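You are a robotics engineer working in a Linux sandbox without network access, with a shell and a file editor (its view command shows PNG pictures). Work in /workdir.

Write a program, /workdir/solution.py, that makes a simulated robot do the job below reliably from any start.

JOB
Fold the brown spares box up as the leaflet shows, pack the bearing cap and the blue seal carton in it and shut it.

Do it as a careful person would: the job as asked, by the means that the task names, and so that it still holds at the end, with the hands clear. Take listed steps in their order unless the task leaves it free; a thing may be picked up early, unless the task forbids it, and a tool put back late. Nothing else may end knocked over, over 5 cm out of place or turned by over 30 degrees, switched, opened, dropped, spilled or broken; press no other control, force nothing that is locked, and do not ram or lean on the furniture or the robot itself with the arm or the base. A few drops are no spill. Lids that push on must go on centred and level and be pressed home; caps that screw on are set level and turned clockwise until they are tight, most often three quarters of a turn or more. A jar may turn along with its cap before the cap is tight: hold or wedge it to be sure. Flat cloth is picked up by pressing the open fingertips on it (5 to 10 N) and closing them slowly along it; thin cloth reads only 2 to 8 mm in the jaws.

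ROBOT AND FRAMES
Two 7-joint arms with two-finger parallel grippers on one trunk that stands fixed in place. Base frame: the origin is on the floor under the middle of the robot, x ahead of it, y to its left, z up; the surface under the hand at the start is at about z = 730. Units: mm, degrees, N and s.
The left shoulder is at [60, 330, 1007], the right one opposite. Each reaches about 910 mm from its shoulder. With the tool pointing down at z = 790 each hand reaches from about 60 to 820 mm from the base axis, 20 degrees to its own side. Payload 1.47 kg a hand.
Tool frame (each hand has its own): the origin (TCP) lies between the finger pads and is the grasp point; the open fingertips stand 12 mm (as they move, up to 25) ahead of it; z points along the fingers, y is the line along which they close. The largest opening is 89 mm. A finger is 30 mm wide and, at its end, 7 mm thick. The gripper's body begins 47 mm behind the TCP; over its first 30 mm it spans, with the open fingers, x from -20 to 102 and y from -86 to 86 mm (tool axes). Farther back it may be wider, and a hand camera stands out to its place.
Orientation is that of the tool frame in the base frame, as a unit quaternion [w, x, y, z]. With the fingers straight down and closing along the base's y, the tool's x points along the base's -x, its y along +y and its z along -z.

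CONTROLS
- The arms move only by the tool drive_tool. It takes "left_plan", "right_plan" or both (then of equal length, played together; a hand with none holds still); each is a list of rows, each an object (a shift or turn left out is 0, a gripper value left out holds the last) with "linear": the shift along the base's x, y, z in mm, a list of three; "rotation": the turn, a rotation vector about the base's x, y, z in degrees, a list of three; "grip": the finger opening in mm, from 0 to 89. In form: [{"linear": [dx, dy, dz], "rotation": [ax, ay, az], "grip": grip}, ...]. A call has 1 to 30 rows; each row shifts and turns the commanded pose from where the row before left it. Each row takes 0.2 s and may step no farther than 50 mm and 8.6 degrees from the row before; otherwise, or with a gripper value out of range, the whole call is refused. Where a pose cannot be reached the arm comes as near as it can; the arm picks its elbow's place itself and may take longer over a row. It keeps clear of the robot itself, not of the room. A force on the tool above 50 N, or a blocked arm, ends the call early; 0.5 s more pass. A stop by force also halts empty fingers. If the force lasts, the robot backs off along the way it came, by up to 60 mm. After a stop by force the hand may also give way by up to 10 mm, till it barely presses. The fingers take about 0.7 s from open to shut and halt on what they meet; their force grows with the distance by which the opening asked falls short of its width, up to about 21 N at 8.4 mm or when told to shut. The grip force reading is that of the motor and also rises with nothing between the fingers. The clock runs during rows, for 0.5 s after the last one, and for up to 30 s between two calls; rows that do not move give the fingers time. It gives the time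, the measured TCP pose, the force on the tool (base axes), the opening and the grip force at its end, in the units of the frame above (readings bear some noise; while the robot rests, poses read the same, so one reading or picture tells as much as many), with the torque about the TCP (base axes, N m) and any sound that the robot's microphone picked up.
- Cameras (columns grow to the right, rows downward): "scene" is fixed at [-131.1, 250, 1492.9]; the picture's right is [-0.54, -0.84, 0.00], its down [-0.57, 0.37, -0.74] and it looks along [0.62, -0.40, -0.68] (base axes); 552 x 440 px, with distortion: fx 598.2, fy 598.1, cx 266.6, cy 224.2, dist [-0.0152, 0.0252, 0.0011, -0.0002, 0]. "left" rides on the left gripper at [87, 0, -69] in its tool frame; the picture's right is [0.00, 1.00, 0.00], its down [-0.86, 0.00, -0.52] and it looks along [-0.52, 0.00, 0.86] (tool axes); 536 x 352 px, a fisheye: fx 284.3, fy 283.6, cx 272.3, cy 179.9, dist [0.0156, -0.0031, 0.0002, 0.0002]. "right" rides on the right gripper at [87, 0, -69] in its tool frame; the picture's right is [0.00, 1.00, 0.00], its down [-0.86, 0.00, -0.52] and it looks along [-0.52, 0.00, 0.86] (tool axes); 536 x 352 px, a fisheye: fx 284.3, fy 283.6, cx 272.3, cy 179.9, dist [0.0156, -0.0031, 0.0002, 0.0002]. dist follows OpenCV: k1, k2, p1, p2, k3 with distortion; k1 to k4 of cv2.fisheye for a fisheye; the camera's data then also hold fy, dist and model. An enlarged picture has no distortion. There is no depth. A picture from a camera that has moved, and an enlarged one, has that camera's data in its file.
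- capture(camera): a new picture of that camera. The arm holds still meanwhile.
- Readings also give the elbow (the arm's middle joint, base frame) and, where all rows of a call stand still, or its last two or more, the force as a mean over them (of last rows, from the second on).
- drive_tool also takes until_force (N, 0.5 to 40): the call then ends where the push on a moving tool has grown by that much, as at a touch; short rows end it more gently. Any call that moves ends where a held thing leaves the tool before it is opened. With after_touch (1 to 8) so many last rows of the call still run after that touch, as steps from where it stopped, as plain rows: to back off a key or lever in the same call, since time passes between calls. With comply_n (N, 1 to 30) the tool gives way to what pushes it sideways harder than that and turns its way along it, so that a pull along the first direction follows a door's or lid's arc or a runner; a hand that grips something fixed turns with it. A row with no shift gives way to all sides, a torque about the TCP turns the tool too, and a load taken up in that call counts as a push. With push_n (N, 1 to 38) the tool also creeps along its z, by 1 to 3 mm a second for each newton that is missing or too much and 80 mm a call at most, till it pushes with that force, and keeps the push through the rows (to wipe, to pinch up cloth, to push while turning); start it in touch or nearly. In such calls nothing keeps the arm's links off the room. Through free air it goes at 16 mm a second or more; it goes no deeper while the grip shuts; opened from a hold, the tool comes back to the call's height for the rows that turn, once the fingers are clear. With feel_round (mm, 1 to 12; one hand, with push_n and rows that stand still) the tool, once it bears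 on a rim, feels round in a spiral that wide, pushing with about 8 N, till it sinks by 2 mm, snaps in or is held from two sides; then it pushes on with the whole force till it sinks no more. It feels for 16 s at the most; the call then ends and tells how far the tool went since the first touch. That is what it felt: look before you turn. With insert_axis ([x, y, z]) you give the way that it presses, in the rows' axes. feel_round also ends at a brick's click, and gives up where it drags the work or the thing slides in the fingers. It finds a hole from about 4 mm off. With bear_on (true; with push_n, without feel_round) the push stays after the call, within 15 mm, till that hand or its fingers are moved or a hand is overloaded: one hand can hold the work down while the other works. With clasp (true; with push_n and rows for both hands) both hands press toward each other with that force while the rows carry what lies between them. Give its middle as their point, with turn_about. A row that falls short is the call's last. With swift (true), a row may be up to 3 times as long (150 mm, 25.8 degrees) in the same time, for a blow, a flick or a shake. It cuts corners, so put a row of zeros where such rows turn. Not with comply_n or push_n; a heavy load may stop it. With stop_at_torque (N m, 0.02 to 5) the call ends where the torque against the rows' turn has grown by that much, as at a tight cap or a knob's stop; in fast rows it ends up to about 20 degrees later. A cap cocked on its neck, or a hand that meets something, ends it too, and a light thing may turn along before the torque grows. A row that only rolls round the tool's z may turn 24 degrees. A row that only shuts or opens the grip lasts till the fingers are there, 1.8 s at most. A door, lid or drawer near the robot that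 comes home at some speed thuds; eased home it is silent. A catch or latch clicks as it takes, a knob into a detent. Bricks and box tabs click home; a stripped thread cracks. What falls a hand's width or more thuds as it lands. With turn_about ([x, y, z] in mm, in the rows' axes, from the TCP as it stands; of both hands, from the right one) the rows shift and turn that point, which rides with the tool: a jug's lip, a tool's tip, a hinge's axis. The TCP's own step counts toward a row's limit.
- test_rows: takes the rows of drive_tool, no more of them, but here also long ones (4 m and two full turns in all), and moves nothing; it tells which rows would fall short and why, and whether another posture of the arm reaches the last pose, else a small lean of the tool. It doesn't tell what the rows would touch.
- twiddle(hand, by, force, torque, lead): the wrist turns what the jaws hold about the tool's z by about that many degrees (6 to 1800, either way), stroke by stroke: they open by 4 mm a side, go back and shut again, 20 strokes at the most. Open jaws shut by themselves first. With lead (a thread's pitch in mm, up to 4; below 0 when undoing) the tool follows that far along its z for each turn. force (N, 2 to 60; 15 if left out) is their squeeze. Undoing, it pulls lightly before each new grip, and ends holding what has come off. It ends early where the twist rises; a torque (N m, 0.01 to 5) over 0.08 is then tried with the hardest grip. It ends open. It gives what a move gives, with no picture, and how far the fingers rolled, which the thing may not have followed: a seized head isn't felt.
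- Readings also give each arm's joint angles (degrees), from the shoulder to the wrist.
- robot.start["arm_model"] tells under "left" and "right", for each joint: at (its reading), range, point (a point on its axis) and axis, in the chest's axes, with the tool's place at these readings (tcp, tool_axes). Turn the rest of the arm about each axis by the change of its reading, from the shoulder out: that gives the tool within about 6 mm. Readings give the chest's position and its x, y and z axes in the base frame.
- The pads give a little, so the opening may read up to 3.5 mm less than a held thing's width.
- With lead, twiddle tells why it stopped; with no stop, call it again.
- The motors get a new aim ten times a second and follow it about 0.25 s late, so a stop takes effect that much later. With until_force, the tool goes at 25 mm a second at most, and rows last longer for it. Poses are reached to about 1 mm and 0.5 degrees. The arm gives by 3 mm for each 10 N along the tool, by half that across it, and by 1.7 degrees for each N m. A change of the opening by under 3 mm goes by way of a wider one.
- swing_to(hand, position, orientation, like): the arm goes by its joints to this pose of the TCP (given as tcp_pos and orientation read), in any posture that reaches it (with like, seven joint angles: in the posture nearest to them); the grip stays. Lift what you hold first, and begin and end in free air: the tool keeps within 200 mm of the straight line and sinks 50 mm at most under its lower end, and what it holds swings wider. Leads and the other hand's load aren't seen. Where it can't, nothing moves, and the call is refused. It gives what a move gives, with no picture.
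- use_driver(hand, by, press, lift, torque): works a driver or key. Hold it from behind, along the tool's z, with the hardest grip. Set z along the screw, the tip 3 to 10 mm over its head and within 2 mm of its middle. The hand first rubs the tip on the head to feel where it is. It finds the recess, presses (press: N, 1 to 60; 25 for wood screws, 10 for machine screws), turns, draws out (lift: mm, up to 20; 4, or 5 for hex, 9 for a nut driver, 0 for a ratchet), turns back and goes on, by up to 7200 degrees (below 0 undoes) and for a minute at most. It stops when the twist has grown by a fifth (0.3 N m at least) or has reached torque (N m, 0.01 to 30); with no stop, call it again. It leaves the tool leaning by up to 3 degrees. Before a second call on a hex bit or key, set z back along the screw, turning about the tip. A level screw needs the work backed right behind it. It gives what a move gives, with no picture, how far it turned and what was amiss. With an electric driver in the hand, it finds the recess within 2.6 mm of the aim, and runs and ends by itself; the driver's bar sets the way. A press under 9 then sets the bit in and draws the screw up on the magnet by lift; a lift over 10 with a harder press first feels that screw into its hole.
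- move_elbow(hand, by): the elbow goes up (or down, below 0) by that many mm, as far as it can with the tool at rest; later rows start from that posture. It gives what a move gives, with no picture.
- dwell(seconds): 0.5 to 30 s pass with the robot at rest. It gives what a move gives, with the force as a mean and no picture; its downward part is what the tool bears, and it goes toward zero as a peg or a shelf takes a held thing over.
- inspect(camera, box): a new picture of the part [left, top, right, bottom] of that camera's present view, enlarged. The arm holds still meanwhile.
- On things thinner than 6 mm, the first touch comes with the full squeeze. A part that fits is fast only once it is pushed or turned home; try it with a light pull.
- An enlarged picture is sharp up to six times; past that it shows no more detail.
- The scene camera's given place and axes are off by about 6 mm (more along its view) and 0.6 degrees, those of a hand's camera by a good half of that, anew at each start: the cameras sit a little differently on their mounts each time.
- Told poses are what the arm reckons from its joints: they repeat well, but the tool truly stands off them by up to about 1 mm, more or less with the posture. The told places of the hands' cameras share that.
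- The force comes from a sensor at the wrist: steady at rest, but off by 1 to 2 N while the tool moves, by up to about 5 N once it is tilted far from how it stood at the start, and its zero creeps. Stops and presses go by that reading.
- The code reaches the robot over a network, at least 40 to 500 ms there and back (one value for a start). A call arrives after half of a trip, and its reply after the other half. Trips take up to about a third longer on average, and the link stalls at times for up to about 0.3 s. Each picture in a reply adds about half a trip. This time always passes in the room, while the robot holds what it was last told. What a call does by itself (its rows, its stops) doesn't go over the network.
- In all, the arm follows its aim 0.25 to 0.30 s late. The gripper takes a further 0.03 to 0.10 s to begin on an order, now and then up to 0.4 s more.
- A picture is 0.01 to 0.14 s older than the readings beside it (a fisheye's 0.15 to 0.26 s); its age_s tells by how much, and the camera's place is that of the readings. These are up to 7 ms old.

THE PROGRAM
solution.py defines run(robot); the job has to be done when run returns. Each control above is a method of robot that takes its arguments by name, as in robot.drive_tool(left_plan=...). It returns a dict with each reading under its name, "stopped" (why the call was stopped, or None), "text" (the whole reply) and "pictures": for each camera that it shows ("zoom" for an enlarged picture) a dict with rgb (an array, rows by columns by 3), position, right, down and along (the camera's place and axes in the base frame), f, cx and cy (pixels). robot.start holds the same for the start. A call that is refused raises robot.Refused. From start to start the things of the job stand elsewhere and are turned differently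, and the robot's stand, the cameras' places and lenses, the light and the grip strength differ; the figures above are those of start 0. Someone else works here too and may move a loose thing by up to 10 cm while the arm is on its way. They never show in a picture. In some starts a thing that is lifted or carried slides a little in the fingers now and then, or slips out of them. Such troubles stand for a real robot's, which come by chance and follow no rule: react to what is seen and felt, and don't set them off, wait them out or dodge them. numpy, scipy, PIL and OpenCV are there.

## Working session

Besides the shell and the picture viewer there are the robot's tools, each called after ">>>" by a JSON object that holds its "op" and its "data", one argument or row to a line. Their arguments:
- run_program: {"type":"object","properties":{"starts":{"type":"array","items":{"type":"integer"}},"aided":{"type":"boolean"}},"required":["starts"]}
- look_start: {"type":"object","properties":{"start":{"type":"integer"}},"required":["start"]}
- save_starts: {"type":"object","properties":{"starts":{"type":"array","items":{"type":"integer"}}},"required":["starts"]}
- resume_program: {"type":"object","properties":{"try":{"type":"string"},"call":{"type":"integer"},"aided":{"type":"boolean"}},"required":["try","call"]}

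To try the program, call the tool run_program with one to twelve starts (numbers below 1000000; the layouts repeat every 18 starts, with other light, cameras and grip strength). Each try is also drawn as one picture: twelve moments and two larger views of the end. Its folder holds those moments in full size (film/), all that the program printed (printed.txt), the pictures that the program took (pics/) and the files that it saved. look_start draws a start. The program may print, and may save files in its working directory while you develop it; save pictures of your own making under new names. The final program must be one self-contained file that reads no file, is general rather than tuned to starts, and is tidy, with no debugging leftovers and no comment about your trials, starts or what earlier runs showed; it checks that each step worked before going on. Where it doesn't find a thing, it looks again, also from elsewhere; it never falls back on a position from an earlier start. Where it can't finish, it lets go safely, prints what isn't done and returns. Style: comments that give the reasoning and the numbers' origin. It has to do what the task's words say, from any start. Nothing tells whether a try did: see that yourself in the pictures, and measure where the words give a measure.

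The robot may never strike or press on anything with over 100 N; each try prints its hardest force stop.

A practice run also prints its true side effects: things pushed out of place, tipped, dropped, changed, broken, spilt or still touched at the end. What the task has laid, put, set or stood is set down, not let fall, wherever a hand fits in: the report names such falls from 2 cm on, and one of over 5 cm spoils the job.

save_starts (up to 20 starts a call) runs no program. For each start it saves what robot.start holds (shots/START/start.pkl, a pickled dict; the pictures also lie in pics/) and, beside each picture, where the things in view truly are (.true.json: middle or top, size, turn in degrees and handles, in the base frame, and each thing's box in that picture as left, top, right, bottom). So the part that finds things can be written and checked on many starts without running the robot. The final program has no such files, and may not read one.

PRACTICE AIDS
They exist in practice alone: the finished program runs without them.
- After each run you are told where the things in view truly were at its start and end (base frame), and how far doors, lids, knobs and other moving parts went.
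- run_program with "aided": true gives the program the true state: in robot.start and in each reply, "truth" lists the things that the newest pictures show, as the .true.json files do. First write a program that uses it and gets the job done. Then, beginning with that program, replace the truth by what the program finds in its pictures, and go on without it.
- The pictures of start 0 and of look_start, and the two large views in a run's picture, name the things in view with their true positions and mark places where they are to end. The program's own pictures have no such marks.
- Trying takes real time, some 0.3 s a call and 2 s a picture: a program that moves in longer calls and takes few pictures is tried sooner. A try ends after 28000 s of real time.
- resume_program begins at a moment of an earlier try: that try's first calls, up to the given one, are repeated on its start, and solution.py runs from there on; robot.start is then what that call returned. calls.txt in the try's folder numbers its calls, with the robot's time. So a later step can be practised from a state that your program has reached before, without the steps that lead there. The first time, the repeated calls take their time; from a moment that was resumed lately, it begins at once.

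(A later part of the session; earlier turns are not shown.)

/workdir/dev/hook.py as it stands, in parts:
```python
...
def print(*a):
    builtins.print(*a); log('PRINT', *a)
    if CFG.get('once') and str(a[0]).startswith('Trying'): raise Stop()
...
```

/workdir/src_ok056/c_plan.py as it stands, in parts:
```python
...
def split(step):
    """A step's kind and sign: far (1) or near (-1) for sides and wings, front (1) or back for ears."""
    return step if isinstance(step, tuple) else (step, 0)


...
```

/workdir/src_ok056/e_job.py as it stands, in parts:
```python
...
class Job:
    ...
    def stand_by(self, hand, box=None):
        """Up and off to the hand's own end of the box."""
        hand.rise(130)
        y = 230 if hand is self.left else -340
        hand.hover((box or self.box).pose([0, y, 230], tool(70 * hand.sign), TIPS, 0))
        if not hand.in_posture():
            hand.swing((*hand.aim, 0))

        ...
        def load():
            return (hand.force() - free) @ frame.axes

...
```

```bash
cd /workdir && grep -n -B3 -A1 "passed its limit" runs/052_start0/log.txt | grep -v PRINT | cut -c1-190; for r in runs/05[236]*/log.txt; do grep -h "raise_lid.grip" $r | head -1 | cut -c1-150; done; echo; sed -n "/===== ('pack_all/,/===== ('shut_lid/p" runs/056_start7/log.txt | cut -c1-170
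```

```text
236-located [ 454.3 -148.8 5.4] err [-0.7 0.1 0.1]
237-253 502s raise_lid.hover r [ -0.1 -300.7 110.9] F [0.5 0.3 0.1] g79.4 o [-1 0 28] | | [-0.7 0.1 0.1]
238-254 503s fold.raise_lid r [ -0.4 -300.2 24.3] F [ 0.3 0.4 -0.3] g79.4 o [-1 -1 28] | | [-0.7 0.1 0. ]
239:255 505s raise_lid.grip r [ 0.1 -300.8 15.6] F [0.2 0.4 0.6] g3.0 o [-1 0 2] | fl=90 | [-0.7 0.1 0. ] STOP stopped in row 1 (left hand): the force on the tool passed its limit at 50 N (t
241-256 506s get_clear.grip r [ 0. -300.9 15.5] F [0.2 0.3 0.3] g22.8 o [ 0 -2 3] | fl=79 | [-0.7 0.1 0. ]
255 505s raise_lid.grip r [ 0.1 -300.8 15.6] F [0.2 0.4 0.6] g3.0 o [-1 0 2] | fl=90 | [-0.7 0.1 0. ] STOP stopped in row 1 (left hand): the force on 
233 450s raise_lid.grip r [ 0.4 -300.1 15.3] F [-1.6 1.7 -0.1] g2.7 o [ 0 3 29] | fl=90 | [-0.4 -0.8 -0.2]
224 479s raise_lid.grip r [ 0.2 -301.2 15.8] F [0.1 1.4 0.2] g3.2 o [ 0 -1 28] | fl=90 | [-1. 0.3 -0. ]
286 591s raise_lid.grip r [ -1.2 -301. 15.6] F [-0.8 -1.8 -0.2] g2.8 o [ 0 -1 28] | fl=90 | [-0.2 0.5 0.2]
267 565s raise_lid.grip r [ 0. -300.2 14.7] F [0.7 1. 2.9] g3.2 o [-1 0 18] | fl=90 | [-0.3 -0.7 -0.1]
242 506s raise_lid.grip r [ -0.9 -301. 15.4] F [-1.9 -1.4 1.2] g3.3 o [ 0 0 18] | fl=90 | [0.3 1. 0.2]
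248 541s raise_lid.grip r [ 0.3 -300.7 16.4] F [ 1.3 -2.7 0.6] g3.0 o [-1 0 18] | fl=90 | [-1.4 0.6 0. ]
262 503s raise_lid.grip r [ -0.8 -300.7 14.7] F [-1.9 1.2 0.4] g2.7 o [ 0 -1 18] | fl=90 | [0.1 0.1 0.2]
254 487s raise_lid.grip r [ -0.1 -300.9 15.3] F [ 0.8 -2.2 -0.1] g2.9 o [ 0 0 18] | fl=90 | [-0.5 0.3 -0.1]
304 554s raise_lid.grip r [ -0.8 -300.7 16. ] F [ 0.4 -2.5 -0.2] g2.8 o [ 0 -1 19] | fl=90 | [-0.8 0.5 0.1]
246 459s raise_lid.grip r [ 0. -301.3 15.9] F [ 1.4 0.1 -0.4] g2.8 o [-1 0 19] | fl=90 | [ 0.8 -0.4 0.3]
275 530s raise_lid.grip r [ 0.8 -301.4 15.5] F [-0.1 -0.4 0.4] g3.3 o [0 1 1] | fl=90 | [-1. 1.3 0.2] STOP stopped in row 1 (left hand): the force on 
252 583s raise_lid.grip r [ -0.3 -302. 15.1] F [-0.6 -1.8 -0.2] g3.2 o [ 0 -1 18] | fl=90 | [-0.9 1.2 0. ]
259 537s raise_lid.grip r [ -0.7 -301. 15.4] F [-1.3 -1.6 1.2] g3.2 o [-1 0 17] | fl=90 | [-0.7 0.8 0.2]

===== ('pack_all', (), ()) call 299 [ 431.9 -160.8 8.5] Ls=90 Rs=90 LF=90 RF=90 LB=89 RB=86 fw=90 wt=81 iw=98 bw=37 lid=12 Lw=95 Rw=95 fl=82
300 577s let_go.rise l [-3.8 23. 17.4] F [ 0.2 0.3 -0.3] g0.0 o [0 0 1] | bw=35 | [ 0.6 -3.3 -0.2]
301 578s let_go.rise l [ -3.5 23.2 110.2] F [0.4 0.1 0. ] g0.0 o [0 0 0] | | [ 0.6 -3.3 -0.2]
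302 581s stand_by.hover r [ 0.2 -338.8 230.7] F [-0.4 0.3 0.7] g0.0 o [0 0 0] | | [ 0.6 -3.3 -0.2]
303 582s locate.hover l [ 0.1 109.4 150.1] F [-0. -0.1 -0.4] g0.0 o [0 0 1] | | [ 0.7 -3.3 -0.2]
located [ 430.6 -158.2 8.6] err [-0.3 -0.5 -0.1]
306 587s find.swing l [-35.4 227.3 214.5] F [ 0.4 0.4 -0.2] g0.0 o [0 0 1] | | [-0.3 -0.6 -0.1]
307 588s swing.grip l [-37.9 230.1 226.8] F [ 0.4 0.2 -0.3] g88.8 o [0 0 1] | | [-0.3 -0.6 -0.1]
item bearing cap [374.8 51.5 19.3] err [-0.3 -1.5 0.3]
310 591s pack.swing l [-23. 215.4 152.9] F [-0.4 0.1 -0.4] g88.8 o [0 0 1] | | [-0.3 -0.6 -0.1]
311 592s pack_all.pack l [-25. 216. 98.3] F [-0.5 -0. -0.4] g88.8 o [0 0 1] | | [-0.3 -0.5 -0.1]
item bearing cap [372.9 49.3 18.4] err [ 2.2 -0. -0.6]
314 595s pack_all.pack l [-24.3 216.2 73.4] F [-0.2 -0.1 -0.2] g47.5 o [0 0 1] | | [-0.3 -0.5 -0.1]
315 599s pack_all.pack l [-24.9 215.9 8. ] F [-0. -0.1 -0.3] g47.5 o [0 0 1] | | [-0.3 -0.5 -0.1]
316 600s pack.grip l [-25. 216. 6.4] F [-0.2 -0.2 -0.4] g0.0 o [0 0 1] | | [-0.3 -0.5 -0.1]
PRINT Trying again: the bearing cap is not between the fingers
317 602s get_clear.rise l [-24.3 216.3 129.3] F [-0.2 0. -0.4] g0.0 o [0 0 1] | | [-0.3 -0.5 -0.1]
318 604s locate.hover l [ 0.6 110.6 149.7] F [ 0.2 0.1 -0.9] g0.0 o [0 0 1] | | [-0.3 -0.5 -0.1]
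located [ 430.5 -156.9 8.2] err [-0.2 0.8 -0.5]
321 609s find.swing l [-36.9 227.8 213.8] F [ 0.2 0.3 -0.4] g0.0 o [0 0 1] | | [-0.2 0.8 -0.5]
322 610s swing.grip l [-39.6 230.4 226.3] F [ 0.3 0.3 -0.3] g88.8 o [0 0 1] | | [-0.2 0.8 -0.5]
item bearing cap [367.8 -42.1 28.1] err [0.7 0.8 0.1]
325 614s pack.swing l [-45.4 122.9 153.3] F [-0.2 0.2 -0.6] g88.8 o [0 0 1] | | [-0.2 0.8 -0.5]
326 615s pack_all.pack l [-46.3 121.8 97.4] F [ 0.1 0.1 -0.6] g88.8 o [0 0 1] | | [-0.2 0.8 -0.5]
item bearing cap [365.4 -42.3 26.6] err [ 2.9 -0.1 -1.4]
329 618s pack_all.pack l [-45.7 121.8 73.1] F [-0.2 0.1 -0.3] g48.5 o [0 0 1] | | [-0.2 0.8 -0.5]
330 620s pack_all.pack l [-46.3 122.7 45.1] F [-0.1 -0.1 -0.3] g48.5 o [0 0 1] | | [-0.3 1.6 -0.6] T
PRINT Trying again: the fingers met something on their way down to the bearing cap
331 621s get_clear.grip l [-46.2 122.4 47.9] F [-0.1 0.2 -0.4] g64.0 o [0 0 1] | | [-2.4 7.7 -0.4]
332 622s get_clear.rise l [-45.6 122.6 134.5] F [ 0.2 0.2 -0.4] g64.4 o [0 0 1] | | [-2.4 7.7 -0.4]
333 625s locate.hover l [ 1. 109.9 150.1] F [-0.3 0.1 -0.6] g0.0 o [0 0 1] | | [-2.4 7.7 -0.4]
located [ 433.9 -164.4 8.5] err [-0.2 -0.2 -0.1]
336 629s find.swing l [-68.7 166.3 209.1] F [ 0.6 0.4 -0.1] g0.0 o [0 0 1] | | [-0.2 -0.2 -0.1]
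337 631s swing.grip l [-71.6 170.8 220.7] F [ 0.4 0.2 -0.4] g88.8 o [0 0 1] | | [-0.2 -0.2 -0.1]
item bearing cap [367.5 -41.2 27.4] err [ 0.6 -0. -0.6]
340 634s pack.swing l [-47.2 131.4 153. ] F [-0.1 -0.1 -0.4] g88.8 o [0 0 0] | | [-0.2 -0.2 -0.1]
341 636s pack_all.pack l [-48.9 131.8 97.2] F [-0.5 -0. -0.2] g88.8 o [0 0 0] | | [-0.2 -0.2 -0.1]
item bearing cap [365.6 -42.2 26.6] err [ 2.7 -0.1 -1.4]
344 638s pack_all.pack l [-47.9 131.7 73.1] F [ 0. 0. -0.4] g47.5 o [0 0 1] | | [-0.2 -0.2 -0.1]
345 642s pack_all.pack l [-47.4 131.9 7.9] F [ 0.1 -0. -0.3] g47.5 o [0 0 1] | | [-0.2 -0.2 -0.1]
346 643s pack.grip l [-47.5 132. 6.1] F [-0.1 0.1 -0.3] g24.1 o [0 0 0] | | [-0.2 -0.2 -0.1]
347 645s pack_all.pack l [-47.7 132.3 71.8] F [-0.1 0. -1.4] g24.1 o [0 0 1] | | [-0.2 -0.2 -0.1]
348 647s pack.hover l [-40.5 -11.5 71.5] F [-0.1 0.2 -1. ] g24.1 o [0 0 1] | | [-0.2 -0.2 -0.1]
349 648s pack_all.pack l [-39.9 -11.1 71.4] F [-0.3 0. -1.2] g24.1 o [0 0 0] | | [-0.2 -0.2 -0.1]
350 654s set_down.touch l [-40.2 -11.7 12.1] F [ 0.1 -0. -1.2] g24.1 o [0 0 0] | | [-0.2 -0.2 -0.1]
351 656s set_down.touch l [-40.4 -11.9 9.1] F [-0.4 -0. -0.2] g24.1 o [0 0 0] | | [-0.2 -0.2 -0.1] T
352 657s pack.grip l [-40.3 -11.9 10.1] F [-0.1 0. -0.6] g39.6 o [0 0 0] | | [-0.2 -0.2 -0.1]
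353 658s find.rise l [-39.9 -11. 130.3] F [ 0.2 0.2 -0.6] g39.6 o [0 0 0] | | [-0.2 -0.2 -0.1]
354 660s find.swing l [-69.1 49.8 204.8] F [ 0.4 0.5 -0.4] g39.6 o [0 0 0] | | [-0.2 -0.2 -0.1]
355 662s swing.grip l [-70.8 55.8 215.8] F [ 0.2 0.3 -0.3] g88.4 o [0 0 0] | | [-0.2 -0.2 -0.1]
item bearing cap [ 395.9 -182.5 -36.4] err [-0.2 0.4 -0.4]
358 668s locate.hover l [ 0.3 109.4 150.3] F [-0.1 -0.1 -0.5] g0.0 o [0 0 0] | | [-0.2 -0.2 -0.1]
located [ 433.9 -164.4 8.6] err [-0.1 -0.2 -0. ]
361 672s find.swing l [ 22.7 327.2 216.8] F [ 0. 0.1 -0.6] g0.0 o [0 0 0] | | [-0.1 -0. -0.4]
362 674s swing.grip l [ 20.2 328.8 229.3] F [ 0.2 0.2 -0.4] g88.8 o [0 0 0] | | [-0.1 -0. -0.4]
item seal carton [413.4 162. 0. ] err [ 0.6 -1. -2. ]
365 676s pack.swing l [ 28.2 326.1 153.5] F [-0.4 0.4 -0.3] g88.8 o [0 0 0] | | [-0.1 -0. -0.4]
366 678s pack_all.pack l [ 28.8 325.7 97.7] F [ 0.3 -0.2 -0.3] g88.8 o [0 0 0] | | [-0.1 -0. -0.1]
item seal carton [408.3 160.5 1.8] err [ 5.7 0.3 -0.2]
369 680s pack_all.pack l [ 28.5 325.7 77.5] F [-0.2 0. -0.3] g68.6 o [0 0 0] | | [-0.1 -0. -0.1]
370 684s pack_all.pack l [ 28.5 325. 11.5] F [-0.5 0.2 -0.1] g68.6 o [0 0 0] | | [-0.1 -0. -0.1]
371 686s pack.grip l [ 28.2 324.9 7.2] F [-0.3 0.2 -0.1] g43.9 o [0 0 0] | | [-0.1 -0. -0.1]
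372 687s pack_all.pack l [ 27.9 325. 73.2] F [-0.2 0.1 -0.6] g43.9 o [0 0 0] | | [-0.1 -0. -0.1]
373 690s pack.hover l [35.1 9.7 72.1] F [-0.1 0. -0.5] g43.9 o [0 0 0] | | [-0.2 -0.1 -0. ]
374 690s pack_all.pack l [35.2 9.6 72.5] F [-0.4 0.2 -0.5] g43.9 o [0 0 0] | | [-0.2 -0.1 -0. ]
375 697s set_down.touch l [35.8 9.4 13. ] F [-0.4 0.2 -0.6] g43.9 o [0 0 1] | | [-0.2 -0.1 -0. ]
376 698s set_down.touch l [36.1 9. 10.4] F [-0.2 -0.1 -0.3] g43.9 o [0 0 0] | | [-0.2 -0.1 -0. ] T
377 699s pack.grip l [36.1 9.1 13.1] F [-0.3 0.1 -0.3] g61.1 o [0 0 0] | | [-0.2 -0.1 -0. ]
378 701s find.rise l [ 35.8 9.7 133.2] F [-0.4 0.3 -0.3] g61.1 o [0 0 0] | | [-0.2 -0.1 -0. ]
379 703s find.swing l [ -1.5 68.8 208.4] F [ 0.2 0.6 -0.1] g61.1 o [0 0 0] | | [-0.1 -0.2 -0. ]
380 704s swing.grip l [ -3. 72.9 215.9] F [ 0.2 0.7 -0.2] g88.8 o [0 0 0] | | [-0.1 -0.2 -0. ]
item seal carton [ 469.7 -151.1 -36.4] err [-1.2 0.5 0.6]
===== ('shut_lid', (), ()) call 382 [ 433.9 -164.4 8.6] Ls=90 Rs=90 LF=90 RF=90 LB=89 RB=86 fw=90 wt=81 iw=98 bw=35 lid=12 Lw=95 Rw=95 fl=82
```

```bash
cd /workdir && for s in 15 1; do echo == $s; grep -B6 -A7 "Trying again" runs/056_start$s/log.txt | cut -c1-150; done; python3 - <<'EOF'
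import pickle,glob
last=None
for f in sorted(glob.glob('/workdir/runs/056_start7/look_*.pkl')):
    L=pickle.load(open(f,'rb')); t=L['truth'].get('leaflet')
    if t and (t['centre'],t['yaw'])!=last: print(L['call'],t['n'],t['centre'],t['yaw'],t.get('size')); last=(t['centre'],t['yaw'])
EOF
grep "=====" runs/056_start7/log.txt | cut -c1-100
```

```text
== 15
281 542s pack.swing l [202.2 280.9 152.9] F [ 0.5 -0.6 0.4] g88.9 o [0 1 1] | | [-0.1 0.3 -0. ]
282 543s pack_all.pack l [202.8 279.2 98.2] F [ 0.3 -0. 0.7] g88.9 o [0 0 0] | | [-0.1 0.3 -0. ]
item bearing cap [670.3 156.6 31. ] err [-2.1 -0.3 -0. ]
285 546s pack_all.pack l [202.5 280. 74. ] F [ 0.2 -0.3 0.7] g48.3 o [0 1 0] | | [-0.1 0.3 -0. ]
286 549s pack_all.pack l [202.8 279.2 7.8] F [ 0.6 -0.2 0.4] g48.3 o [0 1 1] | | [-0.1 0.3 -0. ]
287 550s pack.grip l [202.8 279.3 6.3] F [ 0.5 -0.3 0.7] g0.0 o [0 1 0] | | [-0.1 0.3 -0. ]
PRINT Trying again: the bearing cap is not between the fingers
288 552s get_clear.rise l [202.9 278.7 129.2] F [ 0.7 -0.2 1. ] g0.0 o [0 1 0] | | [-0.1 0.3 -0. ]
289 554s locate.hover l [ 0. 109.7 148.5] F [ 0.6 -0.6 0.9] g0.0 o [0 1 0] | | [0.2 0.4 0. ]
located [ 479.2 -129.9 2. ] err [0.4 0.5 0.1]
292 558s find.swing l [138. 300.4 203.9] F [ 0.2 -0.3 0.5] g0.0 o [0 1 0] | | [0.2 0.5 0. ]
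293 560s swing.grip l [131.8 302.2 215.2] F [ 0.2 -0.5 0.6] g88.9 o [0 1 0] | | [0.2 0.5 0. ]
item bearing cap [674.7 219.4 31. ] err [-0. 0.5 1. ]
296 563s pack.swing l [207.3 342.3 151.5] F [ 0.8 -0. 0.8] g88.9 o [0 1 0] | | [0.2 0.1 0. ]
== 1
item bearing cap [659.1 187.4 14. ] err [-3. 0.1 0. ]
271 588s pack_all.pack l [135.1 219.9 73.5] F [ 0.1 -0. 0.7] g48.3 o [ 0 -1 1] | | [-1. -0.3 0. ]
272 592s pack_all.pack l [133.8 220.5 7.4] F [ 0.1 -0.1 1.1] g48.3 o [ 0 -1 1] | | [-1. -0.3 0. ]
273 593s pack.grip l [133.9 220.7 5.8] F [-0.1 0.2 1.1] g23.9 o [ 0 -1 0] | | [-1. -0.3 0. ]
274 595s pack_all.pack l [134.8 220.4 72.1] F [-0.1 -0.1 0.6] g0.0 o [ 0 -1 0] | | [-1. -0.3 0. ]
275 596s pack.hover l [134.6 222.9 70.6] F [ 0.1 1.3 -0.3] g0.0 o [0 0 1] | | [-1. -0.3 0. ] STOP stopped in row 1 (left hand): the held thing left th
PRINT Trying again: an item slipped out of the fingers
276 597s get_clear.rise l [134.2 219.6 131.3] F [ 0.4 -0. 0.3] g0.0 o [ 0 -1 1] | | [-1. -0.3 0. ]
277 600s locate.hover l [ -0.6 107.5 151.3] F [ 0.3 -0. 0.5] g0.0 o [ 0 -1 0] | | [-1.1 -0.1 -0.2]
located [542. -41.2 4. ] err [-1.3 0.3 -0.2]
280 605s find.swing l [ 70.1 240. 204.6] F [ 0.4 -0.8 0.9] g0.0 o [ 0 -1 1] | | [-1.4 0.3 -0.3]
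281 606s swing.grip l [ 63.7 242. 215.9] F [ 0.6 -0.3 0.9] g88.9 o [ 0 -1 1] | | [-1.4 0.3 -0.3]
item bearing cap [662.8 182. 7.8] err [-1.2 0.2 -0.2]
284 610s pack.swing l [136.2 214.7 153.2] F [ 0.1 -0.3 0.8] g88.9 o [ 0 -1 0] | | [-1.2 0.1 -0. ]
5 5 [764.0, -306.0, 863.0] -93.0 [420.0, 193.0, 265.0]
62 59 [766.0, -306.0, 863.0] -93.0 [420.0, 193.0, 265.0]
===== ('make_ready', ('side', 1), 35) call 29 [ 474.6 -197.3 -43.6]
===== ('make_ready', ('side', -1), -64) call 54 [ 475.4 -198.7 -43.6] Ls=94 LF=-37 LB=-37
===== ('make_ready', ('ears', -1), 14) call 92 [ 479.4 -170.8 5.5] Ls=90 Rs=91 LF=-37 RF=-28 LB=-37 
===== ('make_ready', ('ears', 1), 17) call 105 [ 480.9 -170.5 6.2] Ls=84 Rs=87 LF=-37 RF=-28 LB=89 R
===== ('make_ready', 'front', 8) call 130 [ 475.8 -165.1 6.6] Ls=84 Rs=86 LF=90 RF=86 LB=89 RB=85
===== ('make_ready', 'flap', 2) call 173 [ 475.7 -164.9 6.6] Ls=90 Rs=90 LF=90 RF=90 LB=88 RB=85 fw=
===== ('make_ready', ('wing', 1), -24) call 201 [ 475.6 -169.3 6.8] Ls=90 Rs=90 LF=90 RF=90 LB=88 RB
===== ('make_ready', ('wing', -1), 16) call 238 [ 431.7 -162.6 8.9] Ls=90 Rs=90 LF=90 RF=90 LB=88 RB
===== ('make_ready', 'back', 36) call 255 [ 432.6 -162.8 8.3] Ls=90 Rs=90 LF=90 RF=90 LB=88 RB=85 fw
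===== ('make_ready', 'back', 36) call 263 [ 432.6 -162.8 8.3] Ls=90 Rs=90 LF=90 RF=90 LB=88 RB=85 fw
===== ('make_ready', 'back', 36) call 279 [ 429.8 -157.8 8.8] Ls=90 Rs=90 LF=90 RF=90 LB=88 RB=85 fw
===== ('pack_all', (), ()) call 299 [ 431.9 -160.8 8.5] Ls=90 Rs=90 LF=90 RF=90 LB=89 RB=86 fw=90 wt
===== ('shut_lid', (), ()) call 382 [ 433.9 -164.4 8.6] Ls=90 Rs=90 LF=90 RF=90 LB=89 RB=86 fw=90 wt
```

```bash
cd /workdir && sed -n "/===== ('make_ready', ('side', 1)/,/===== ('make_ready', ('ears', -1)/p" runs/056_start7/log.txt | head -48 | cut -c1-150; ls runs/056_start7/film
```

```text
===== ('make_ready', ('side', 1), 35) call 29 [ 474.6 -197.3 -43.6]
30 56s stand_by.hover r [ -1. -340.2 229.4] F [-0.3 -0.1 0.7] g0.0 o [0 0 0] | | [ 0.2 -0.2 -0.1]
31 58s hold.hover l [ 0.1 41.8 114.4] F [0.1 0.1 0.2] g0.0 o [0 0 0] | | [ 0.2 -0.2 -0.1]
32 60s make_ready.hold l [ 0.3 41. 14.9] F [ 0.3 -0. 0.1] g0.0 o [0 0 0] | | [ 0.2 -0.2 -0.1]
33 62s bear_down.touch l [ 0.4 41.7 8.8] F [0.5 0.2 1. ] g0.0 o [0 0 0] | | [-0.2 -0.5 -0. ] T
34 64s hold.bear_down l [ 2.1 41.4 7.6] F [-12.9 2.4 29. ] g0.0 o [0 0 0] | | [-1.2 -0.2 -0.1]
35 65s hold.bear_down l [ 1.8 41.4 7.8] F [ 1.2 -0.9 29.4] g0.0 o [0 0 0] | | [-1.2 -0.2 -0.1]
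36 67s locate.hover r [ -1.4 -150.1 150. ] F [0.2 0.1 0.4] g0.0 o [ 3 -2 27] | | [-1.2 -0.1 -0. ]
located [ 475.4 -198.7 -43.6] err [ 0.3 -0.6 -0. ]
39 71s scoop.swing r [107.2 -48.5 106.2] F [-0.5 -0.2 0.2] g0.0 o [ 2 -1 28] | | [ 0.3 -0.6 -0.1]
40 72s swing.grip r [107.3 -48.5 113.4] F [-0.2 -0.3 0.2] g75.2 o [ 2 -1 28] | | [ 0.3 -0.6 -0.1]
41 74s fold_panel.scoop r [107.9 -48.2 11.1] F [-0.1 -0.1 0.4] g75.2 o [ 2 -1 28] | | [ 0.3 -0.6 -0.1]
42 76s scoop.touch r [108. -48.2 6.3] F [-0.4 -0.3 0.8] g75.2 o [ 2 -1 28] | | [ 0.3 -0.6 -0.1] T
43 77s fold_panel.scoop r [122.4 -47. 6.8] F [-0.1 -0.2 0.3] g75.2 o [ 2 -1 28] | | [ 0.3 -0.6 -0.1]
44 78s scoop.touch r [122.9 -47.6 3.9] F [-0.3 -0.1 0.4] g75.2 o [ 2 -1 28] | | [ 0.3 -0.6 -0.1] T
45 80s fold_panel.scoop r [114.2 -47.6 3.5] F [7.2 0.9 0. ] g76.6 o [ 2 -1 28] | | [ 0.3 -0.6 -0.1]
46 81s fold_panel.scoop r [113.9 -47.8 3.9] F [7.5 0.7 0.1] g76.9 o [ 1 -1 28] | Ls=1 | [ 0.7 -0.7 0.1]
47 87s fold_panel.scoop r [104.5 -45.4 38.3] F [ 5.3 -1.3 -1.7] g76.6 o [-2 -1 30] | Ls=34 LF=-1 | [ 2.5 -0.5 0.9]
48 91s fold.fold_panel r [ 53.4 -45.3 25.8] F [ 4.6 -4.4 16.9] g26.1 o [ 1 -1 27] | Ls=143 LF=-16 LB=-16 | [ 2.6 -0.5 1. ]
49 92s fold_panel.wait r [ 51.5 -45.2 24.4] F [ 2.7 -2.5 12.6] g25.7 o [ 1 -1 27] | Ls=146 LF=-28 LB=-28 | [ 2.6 -0.5 1. ]
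50 93s fold.fold_panel r [ 52.2 -45.2 22. ] F [ 5. -3.9 16.3] g26.1 o [ 1 -1 27] | Ls=149 LF=-34 LB=-34 | [ 2.7 -0.6 0.8]
51 95s fold_panel.wait r [ 48.8 -45.2 18.8] F [ 2. -1.2 10.1] g25.1 o [ 1 -1 27] | Ls=155 LF=-59 LB=-59 | [ 2.7 -0.6 0.8]
52 102s fold_panel.wait r [ 47.6 -45. 17.6] F [ 1. -0.5 8.2] g25.1 o [ 0 -1 27] | Ls=158 LF=-68 LB=-68 | [ 2.7 -0.6 0.8]
53 105s fold.fold_panel r [101.4 -45.9 44. ] F [-0.2 -0.2 0.3] g41.9 o [ 0 -1 28] | Ls=94 LF=-37 LB=-37 | [ 2.7 -0.6 0.8]
54 106s fold_panel.rise r [101.9 -46.6 110.1] F [-0. -0.8 0. ] g41.9 o [ 1 -1 27] | | [ 2.9 -0.7 1. ]
===== ('make_ready', ('side', -1), -64) call 54 [ 475.4 -198.7 -43.6] Ls=94 LF=-37 LB=-37
55 109s let_go.rise l [-9.8 43.3 8.5] F [0.1 0.5 4.7] g0.0 o [0 0 0] | | [ 7.7 -1.6 0.5]
56 110s let_go.rise l [-11.1 43. 108.7] F [ 0.1 0.2 -0.3] g0.0 o [0 0 0] | | [ 7.9 -1.9 0.5]
57 111s stand_by.rise l [-10.7 43.2 130.4] F [ 0.3 -0. -0.3] g0.0 o [0 0 0] | | [ 7.9 -1.8 0.5]
58 114s stand_by.hover l [-196.4 170.3 228.5] F [ 0.3 -0.1 -0.2] g0.0 o [0 0 0] | | [ 7.9 -1.8 0.5]
59 115s stand_by.swing l [-195.3 170.8 230.5] F [ 0.2 -0.2 -0.1] g0.0 o [0 0 0] | | [ 7.9 -1.8 0.5]
60 117s locate.hover r [ 0.7 -150.4 149.1] F [-0.3 -0.1 0.4] g0.0 o [0 0 0] | | [ 7.9 -1.8 0.5]
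located [ 470.6 -192.3 -43.9] err [ 0. -0.5 0.1]
63 121s make_ready.slide_box r [103.9 -20. 19.9] F [ 0.1 -0.1 0.5] g43.6 o [0 0 0] | | [ 0. -0.5 0.1]
64 122s slide_box.grip r [103.6 -20.1 18.7] F [-0.1 -0.1 0.4] g2.6 o [0 0 0] | Ls=90 | [-2.5 -0.6 0.1]
65 125s make_ready.slide_box r [69. 86.6 18.8] F [ 0.1 -0.4 0.5] g2.6 o [0 0 0] | | [ -9. -24.1 -49.4]
66 126s slide_box.grip r [103.5 -19.9 20.1] F [-0.3 0. 0.3] g43.9 o [0 0 0] | | [-1.9 -0.7 0.3]
67 128s slide_box.rise r [102.7 -21.1 111.6] F [0.1 0.1 0.1] g43.9 o [0 0 0] | | [-1.9 -0.7 0.3]
68 128s stand_by.rise r [103.5 -20.7 130.4] F [-0.1 0. 0. ] g43.9 o [0 0 0] | | [-1.9 -0.7 0.3]
69 131s stand_by.hover r [ 0.4 -341.1 228.5] F [-0.1 0. 0.4] g0.0 o [0 0 0] | | [-2. -0.8 0.4]
70 133s stand_by.swing r [ -0.2 -339.9 229.6] F [-0.1 0. 0.4] g0.0 o [ 0 -1 0] | | [-2. -0.8 0.4]
71 134s hold.hover l [ 0.1 41. 114.1] F [ 0.2 0.3 -0.2] g0.0 o [0 0 0] | | [-1.9 -0.6 0.3]
72 136s make_ready.hold l [-0.9 40.5 14.6] F [0.4 0.1 0.3] g0.0 o [0 0 0] | | [-1.9 -0.6 0.3]
73 138s bear_down.touch l [-0.7 40.1 8.9] F [0.3 0.4 0.4] g0.0 o [0 0 0] | | [-1.9 -0.5 0.3] T
74 140s hold.bear_down l [ 1.6 37.2 8. ] F [-5.9 7.3 28.4] g0.0 o [0 0 0] | | [-3.7 2.1 0.5]
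75 142s hold.bear_down l [ 1.5 37.2 8.3] F [ 0.4 1. 28.9] g0.0 o [0 0 0] | | [-3.7 2.1 0.5]
76 144s locate.hover r [ 0.1 -150.7 150.9] F [-0.2 -0.1 0.4] g0.0 o [ 0 1 29] | | [-3.7 2. 0.4]
located [ 479.4 -170.8 5.5] err [ 0.1 -0.5 -0.1]
00_0s.png
01_37s.png
02_74s.png
03_102s.png
04_131s.png
05_187s.png
06_234s.png
07_326s.png
08_407s.png
09_506s.png
10_697s.png
11_757s.png
```

View /workdir/runs/056_start7/film.png

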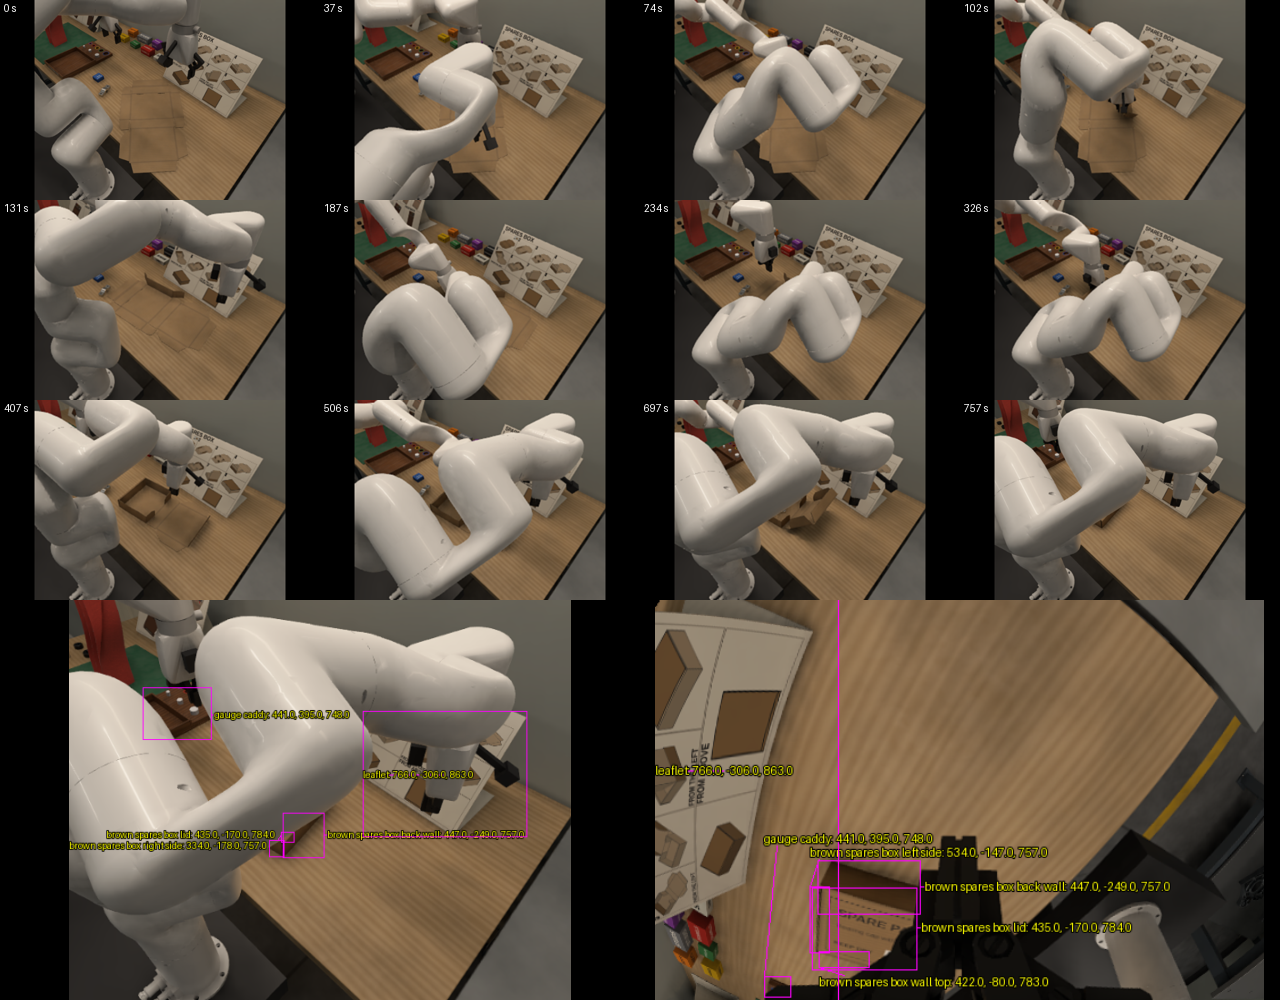

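```bash
cd /workdir && cat > dev/moved.py <<'EOF'
import pickle,glob,sys
import numpy as np
for r in sorted(sum([glob.glob(f'/workdir/runs/{a}*') for a in sys.argv[1:]],[])):
    last={}; out=[]
    for f in sorted(glob.glob(r+'/look_*.pkl')):
        L=pickle.load(open(f,'rb'))
        for k,t in L['truth'].items():
            if not any(w in k for w in ('leaflet','caddy','stock','vice','mat')): continue
            v=(t['centre'],t['yaw'],t['n'])
            if k in last and last[k][:2]!=v[:2]: out.append((k,last[k],v))
            last[k]=v
    print(r.split('/')[-1],out)
EOF
python3 dev/moved.py 052 053 056; sed -n 1,32p runs/056_start7/log.txt | cut -c1-130
```

```text
052_start0 []
052_start13 []
052_start16 []
052_start6 [('leaflet', ([706.0, -405.0, 863.0], -104.0, 66), ([707.0, -405.0, 863.0], -103.0, 99))]
053_start11 []
053_start14 []
053_start2 []
053_start8 []
056_start1 []
056_start15 []
056_start17 []
056_start2 []
056_start3 []
056_start7 [('leaflet', ([764.0, -306.0, 863.0], -93.0, 21), ([766.0, -306.0, 863.0], -93.0, 59))]
056_start8 []
056_start9 []
1 5s survey.swing l [527.6 219.7 355.6] F [0.8 0.8 0.2] g88.8 o [0 0 0] | | None
2 8s survey.swing r [ 527.6 -219.9 356. ] F [ 0.3 -0.4 0. ] g88.8 o [0 1 0] | | None
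3 9s survey.hover l [527.5 219.8 355.3] F [0.1 0.8 0. ] g88.8 o [0 0 0] | | None
6 11s survey.hover r [ 527.6 -220.1 355. ] F [ 0.4 -0.2 0.1] g88.8 o [0 1 0] | | None
9 14s survey.hover l [414.2 220.8 344.4] F [ 0. 0.7 -0.2] g0.0 o [0 0 0] | | None
12 17s survey.hover r [ 414.6 -220. 343.9] F [ 0.4 -0.5 -0.2] g0.0 o [0 1 0] | | None
15 30s stand_by.hover r [ -0.8 -340. 228.8] F [-0.1 0.1 0. ] g0.0 o [0 1 0] | | [1. 3.4 0.5]
16 33s survey.hover l [-48.8 29.9 170.1] F [ 0.2 -0.1 0.2] g0.0 o [0 0 0] | | [1.1 3.3 0.5]
19 37s survey.hover l [ 0.7 99.6 170.6] F [ 0.1 -0. 0.1] g0.0 o [0 0 0] | | [1.1 3.4 0.5]
22 40s stand_by.hover l [-19.6 224. 230.8] F [-0. -0.4 -0.1] g0.0 o [0 0 0] | | [1.1 3.4 0.5]
23 44s stand_by.swing l [-19.4 226.4 230.8] F [ 0.1 -0.1 0.1] g0.0 o [0 0 0] | | [1.1 3.4 0.5]
24 47s survey.hover r [ -51. -119.9 168.9] F [ 0.2 -0.2 0. ] g0.0 o [0 0 0] | | [1.1 3.4 0.5]
27 51s survey.hover r [ -0.6 -189.6 169.1] F [-0.1 0. 0.2] g0.0 o [0 0 0] | | [1.1 3.4 0.5]
item bearing cap [375.3 48.1 19.9] err [0.3 1.9 0.9]
item seal carton [413.4 159.6 -90. ] err [ 0.6 1.4 -2. ]
mounts [ 0.3 -1.1 -0.7 0.3 -0.1 -0.2] [ 2.5 2. 2.1 -0.2 -0. 0. ] err [ 0.2 -0.2 -0.1] edge [227.6 0.4]
===== ('make_ready', ('side', 1), 35) call 29 [ 474.6 -197.3 -43.6]
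30 56s stand_by.hover r [ -1. -340.2 229.4] F [-0.3 -0.1 0.7] g0.0 o [0 0 0] | | [ 0.2 -0.2 -0.1]
31 58s hold.hover l [ 0.1 41.8 114.4] F [0.1 0.1 0.2] g0.0 o [0 0 0] | | [ 0.2 -0.2 -0.1]
32 60s make_ready.hold l [ 0.3 41. 14.9] F [ 0.3 -0. 0.1] g0.0 o [0 0 0] | | [ 0.2 -0.2 -0.1]
33 62s bear_down.touch l [ 0.4 41.7 8.8] F [0.5 0.2 1. ] g0.0 o [0 0 0] | | [-0.2 -0.5 -0. ] T
34 64s hold.bear_down l [ 2.1 41.4 7.6] F [-12.9 2.4 29. ] g0.0 o [0 0 0] | | [-1.2 -0.2 -0.1]
35 65s hold.bear_down l [ 1.8 41.4 7.8] F [ 1.2 -0.9 29.4] g0.0 o [0 0 0] | | [-1.2 -0.2 -0.1]
36 67s locate.hover r [ -1.4 -150.1 150. ] F [0.2 0.1 0.4] g0.0 o [ 3 -2 27] | | [-1.2 -0.1 -0. ]
located [ 475.4 -198.7 -43.6] err [ 0.3 -0.6 -0. ]
39 71s scoop.swing r [107.2 -48.5 106.2] F [-0.5 -0.2 0.2] g0.0 o [ 2 -1 28] | | [ 0.3 -0.6 -0.1]
40 72s swing.grip r [107.3 -48.5 113.4] F [-0.2 -0.3 0.2] g75.2 o [ 2 -1 28] | | [ 0.3 -0.6 -0.1]
41 74s fold_panel.scoop r [107.9 -48.2 11.1] F [-0.1 -0.1 0.4] g75.2 o [ 2 -1 28] | | [ 0.3 -0.6 -0.1]
42 76s scoop.touch r [108. -48.2 6.3] F [-0.4 -0.3 0.8] g75.2 o [ 2 -1 28] | | [ 0.3 -0.6 -0.1] T
43 77s fold_panel.scoop r [122.4 -47. 6.8] F [-0.1 -0.2 0.3] g75.2 o [ 2 -1 28] | | [ 0.3 -0.6 -0.1]
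44 78s scoop.touch r [122.9 -47.6 3.9] F [-0.3 -0.1 0.4] g75.2 o [ 2 -1 28] | | [ 0.3 -0.6 -0.1] T
45 80s fold_panel.scoop r [114.2 -47.6 3.5] F [7.2 0.9 0. ] g76.6 o [ 2 -1 28] | | [ 0.3 -0.6 -0.1]
```

```bash
cd /workdir && awk '$1+0>=62 && $1+0<=100' runs/052_start6/log.txt | cut -c1-130; sed -n 20,24p runs/056_start7/joints.txt; sed -n 57,60p runs/056_start7/joints.txt
```

```text
62 126s slide_box.grip r [103.6 -19.8 18.7] F [0.4 0.2 1.2] g2.8 o [0 0 0] | Ls=90 | [-1.7 0.1 -0. ]
63 130s make_ready.slide_box r [183.2 39.3 19.9] F [ 0.2 0.2 -0.2] g2.8 o [0 0 0] | Ls=89 | [-85.6 -12.2 -14.3]
64 131s slide_box.grip r [103.4 -19.7 21.4] F [0.1 0. 0. ] g44.0 o [0 0 0] | Ls=87 | [-1.6 0.4 0.1]
65 133s slide_box.rise r [103.7 -19.9 109.8] F [-0.1 0.1 0.1] g44.0 o [0 0 0] | | [-1.6 0.4 0.1]
66 134s stand_by.rise r [103.8 -20.5 131.5] F [0. 0. 0.1] g44.0 o [0 0 0] | | [-1.6 0.4 0.1]
67 137s stand_by.hover r [ -0.2 -340. 229.2] F [-0. 0.2 0.1] g0.0 o [0 0 0] | | [-1.6 0.4 0.1]
68 142s stand_by.swing r [ -0.2 -340.1 229.6] F [ 0.3 -0. 0.2] g0.0 o [0 0 0] | | [-1.6 0.4 0.1]
69 144s hold.hover l [ 0.8 40.7 115.4] F [ 0. -0.2 0.3] g0.0 o [0 0 0] | | [-1.6 0.4 0. ]
70 145s make_ready.hold l [ 0.4 40.2 16.2] F [-0.4 -0.5 0.4] g0.0 o [0 0 0] | | [-1.6 0.4 0. ]
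71 147s bear_down.touch l [ 0.4 40.2 8.6] F [-0.1 -0.4 1.4] g0.0 o [0 0 0] | | [-1.8 0.5 0. ] T
72 149s hold.bear_down l [ 2.8 38.1 7.6] F [-8.2 7. 29.1] g0.0 o [0 0 0] | | [-4. 2.5 0.2]
73 151s hold.bear_down l [ 2.6 38.2 7.9] F [ 1.6 -2.5 28. ] g0.0 o [0 0 0] | | [-4. 2.5 0.2]
74 153s hold.bear_down l [ 2.6 38.1 7.8] F [-1.3 -0.2 27. ] g0.0 o [0 0 0] | | [-4. 2.5 0.2]
75 155s locate.hover r [ 0.4 -150.3 150. ] F [0.2 0. 0.1] g0.0 o [-1 -1 26] | | [-4. 2.7 0.2]
78 159s scoop.swing r [-108. -48.6 105.2] F [ 0.2 -0.1 0.1] g0.0 o [-2 1 27] | | [-0.6 0.6 -0. ]
79 161s fold_panel.scoop r [-107.3 -48.2 12.2] F [-0. 0.1 -0.1] g75.2 o [-1 1 26] | | [-0.6 0.6 -0. ]
80 163s scoop.touch r [-107.2 -48.1 6.3] F [0. 0.4 0.7] g75.2 o [-2 1 27] | | [-0.6 0.6 -0. ] T
81 164s fold_panel.scoop r [-123.5 -48.5 6.7] F [0.1 0.1 0. ] g75.2 o [-1 1 27] | | [-0.6 0.6 -0. ]
82 166s scoop.touch r [-123.5 -47.3 3.7] F [-0. 0.1 0.1] g75.2 o [-2 1 27] | | [-0.6 0.6 -0. ] T
83 168s fold_panel.scoop r [-113.9 -47.9 3.1] F [-7.5 0.3 6.1] g77.2 o [-1 1 27] | | [-0.8 0.5 -0. ]
84 169s fold_panel.scoop r [-113.8 -47.9 3.1] F [-8.2 0.9 5.6] g77.2 o [-1 1 27] | | [-0.9 0.4 -0.1]
85 174s fold_panel.scoop r [-105. -44.9 36.9] F [-6.9 -1.2 -1.2] g76.4 o [ 1 -1 28] | Rs=32 | [-2.6 1.5 -0.9]
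86 178s fold.fold_panel r [-49.3 -46.7 25.6] F [-8.5 -3.6 17.2] g26.8 o [ 2 -2 27] | Rs=145 RF=-21 RB=-21 | [-2.9 1.1 -1.1]
87 181s fold_panel.wait r [-48.2 -46.3 23.5] F [-4.7 -1.9 10.4] g26.0 o [ 1 -1 27] | Rs=149 RF=-37 RB=-37 | [-2.9 1. -1.1]
88 184s fold.fold_panel r [-100.7 -46.5 44.2] F [-0.3 0. -0.5] g41.6 o [ 1 -1 27] | Rs=83 RF=-15 RB=-15 | [-2.9 1. -1.1]
89 185s fold_panel.rise r [-100.9 -46.3 111.2] F [-0.3 0.3 -0.4] g41.6 o [ 1 -1 27] | | [-2.9 1. -1.1]
90 188s let_go.rise l [-6.1 45.5 8.4] F [ 0.7 -1.3 3.5] g0.0 o [0 0 0] | | [ 1.5 -2.8 -1.4]
91 189s let_go.rise l [ -7.8 46.5 108.5] F [ 0. -0.1 0.5] g0.0 o [0 0 0] | | [ 1.5 -2.8 -1.4]
92 190s stand_by.rise l [ -7.5 46.7 129.6] F [-0. -0.3 0.6] g0.0 o [0 0 0] | | [ 1.5 -2.8 -1.4]
93 192s stand_by.hover l [-77.2 257.5 228.9] F [-0. -0.3 0.6] g0.0 o [0 0 0] | | [ 1.5 -2.8 -1.4]
94 193s stand_by.rise r [-100.2 -46.1 130.9] F [-0.3 0.3 -0.2] g41.6 o [0 0 0] | | [ 1.5 -2.8 -1.4]
95 197s stand_by.hover r [ 0.5 -338.8 230.7] F [0.1 0. 0. ] g0.0 o [0 0 0] | | [ 1.6 -2.7 -1.4]
96 200s stand_by.swing r [ -0.3 -339.6 230.2] F [ 0.3 -0.3 -0.2] g0.0 o [0 0 0] | | [ 1.6 -2.7 -1.4]
97 203s locate.hover r [ 0.5 -151. 149.4] F [-0. 0.2 0.3] g0.0 o [0 0 0] | | [ 1.4 -2.8 -1.3]
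100 208s make_ready.slide_box r [103.6 -19.5 20.8] F [0.1 0.1 0.2] g43.6 o [0 0 0] | | [-1.2 0.6 -0. ]
20 dwell l [-109  -55  123   60   44   84   71]
21 capture l 
22 drive_tool l [-122  -52  123   54   42   91   42]
23 swing_to l [ 11  47  42  54 -30  88  71]
24 drive_tool r [-106   49  128  149  -39   71   92]
57 drive_tool l [  4  46  50  87 -14  52  96]
58 drive_tool l [-15   0  50 114   0  66 111]
59 swing_to l [-48  28  95 112 -29  73 133]
60 drive_tool r [-128   38  134  152  -30   60  153]
```

```bash
cd /workdir && for s in 7 15 2; do echo == $s; grep -v "capture\|dwell" runs/056_start$s/joints.txt | head -18; done; grep -c "stand_by.swing" runs/056_start*/log.txt
```

```text
== 7
1 swing_to l [-99  39 131 126 -52  61  51]
2 swing_to r [-98  39 131 126 -53  62  51]
3 drive_tool l [-99  39 131 126 -52  61  51]
6 drive_tool r [-98  39 131 126 -53  62  51]
9 drive_tool l [-108   56  151  142  -50   74   58]
12 drive_tool r [-108   57  151  142  -50   74   59]
15 drive_tool r [-153   74  144  152  -35   96  124]
16 drive_tool l [-97 -40 131  80  30  73 -11]
19 drive_tool l [-109  -55  123   60   44   84   71]
22 drive_tool l [-122  -52  123   54   42   91   42]
23 swing_to l [ 11  47  42  54 -30  88  71]
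24 drive_tool r [-106   49  128  149  -39   71   92]
27 drive_tool r [-135   46  139  153  -31   68  160]
30 drive_tool r [-150   77  143  153  -36   99  127]
31 drive_tool l [  6  49  49  85 -16  51  96]
32 drive_tool l [  9  58  44  86 -20  42  95]
33 drive_tool l [  9  59  44  86 -20  41  95]
34 drive_tool l [  9  59  43  86 -20  40  95]
== 15
1 swing_to r [-99  39 132 126 -52  62  51]
2 swing_to l [-99  39 131 126 -53  62  51]
3 drive_tool l [-99  39 131 126 -53  62  51]
6 drive_tool r [-99  39 131 126 -52  62  50]
9 drive_tool l [-108   56  151  142  -50   74   58]
12 drive_tool r [-108   56  151  142  -50   73   58]
15 drive_tool r [-146   59  138  146  -35   86  114]
16 drive_tool l [-95 -37 129  87  30  71  -3]
19 drive_tool l [-104  -51  118   73   44   81   75]
22 drive_tool l [-119  -46  120   66   39   87   47]
23 swing_to l [  0  42  48  66 -30  84  80]
24 drive_tool r [-102   40  125  144  -35   66   79]
27 drive_tool r [-129   35  135  146  -27   62  147]
30 drive_tool r [-143   61  136  145  -38   87  115]
31 drive_tool l [ -3  45  53  95 -18  44 107]
32 drive_tool l [  1  54  46  96 -23  34 107]
33 drive_tool l [  2  55  45  96 -23  33 106]
34 drive_tool l [  2  55  44  96 -23  32 106]
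== 2
1 swing_to r [-100   39  132  126  -52   61   51]
2 swing_to l [-98  39 131 126 -52  62  51]
3 drive_tool l [-98  39 131 126 -53  62  51]
6 drive_tool r [-100   39  132  126  -52   61   51]
9 drive_tool l [-108   57  151  142  -50   73   58]
12 drive_tool r [-107   57  151  142  -50   74   59]
15 drive_tool r [-52  54  64  55 -46  93  60]
16 drive_tool l [-116  -52  143   53   29   82   41]
19 drive_tool l [-117  -57  129   52   41   86  120]
22 drive_tool l [-122  -48  130   57   35   88   93]
23 swing_to l [ 10  46  44  56 -31  87 121]
24 drive_tool r [-67  50  84 100 -51  79  22]
27 drive_tool r [-54  46  64  83 -42  77  97]
30 drive_tool r [-52  53  61  54 -44  92  58]
31 drive_tool l [ 23  62  38  55 -29  48 148]
32 drive_tool l [ 24  71  36  56 -33  39 149]
33 drive_tool l [ 24  72  35  55 -33  39 148]
34 drive_tool l [ 25  73  35  54 -32  38 148]
runs/056_start1/log.txt:3
runs/056_start15/log.txt:3
runs/056_start17/log.txt:3
runs/056_start2/log.txt:2
runs/056_start3/log.txt:4
runs/056_start7/log.txt:5
runs/056_start8/log.txt:3
runs/056_start9/log.txt:2
```

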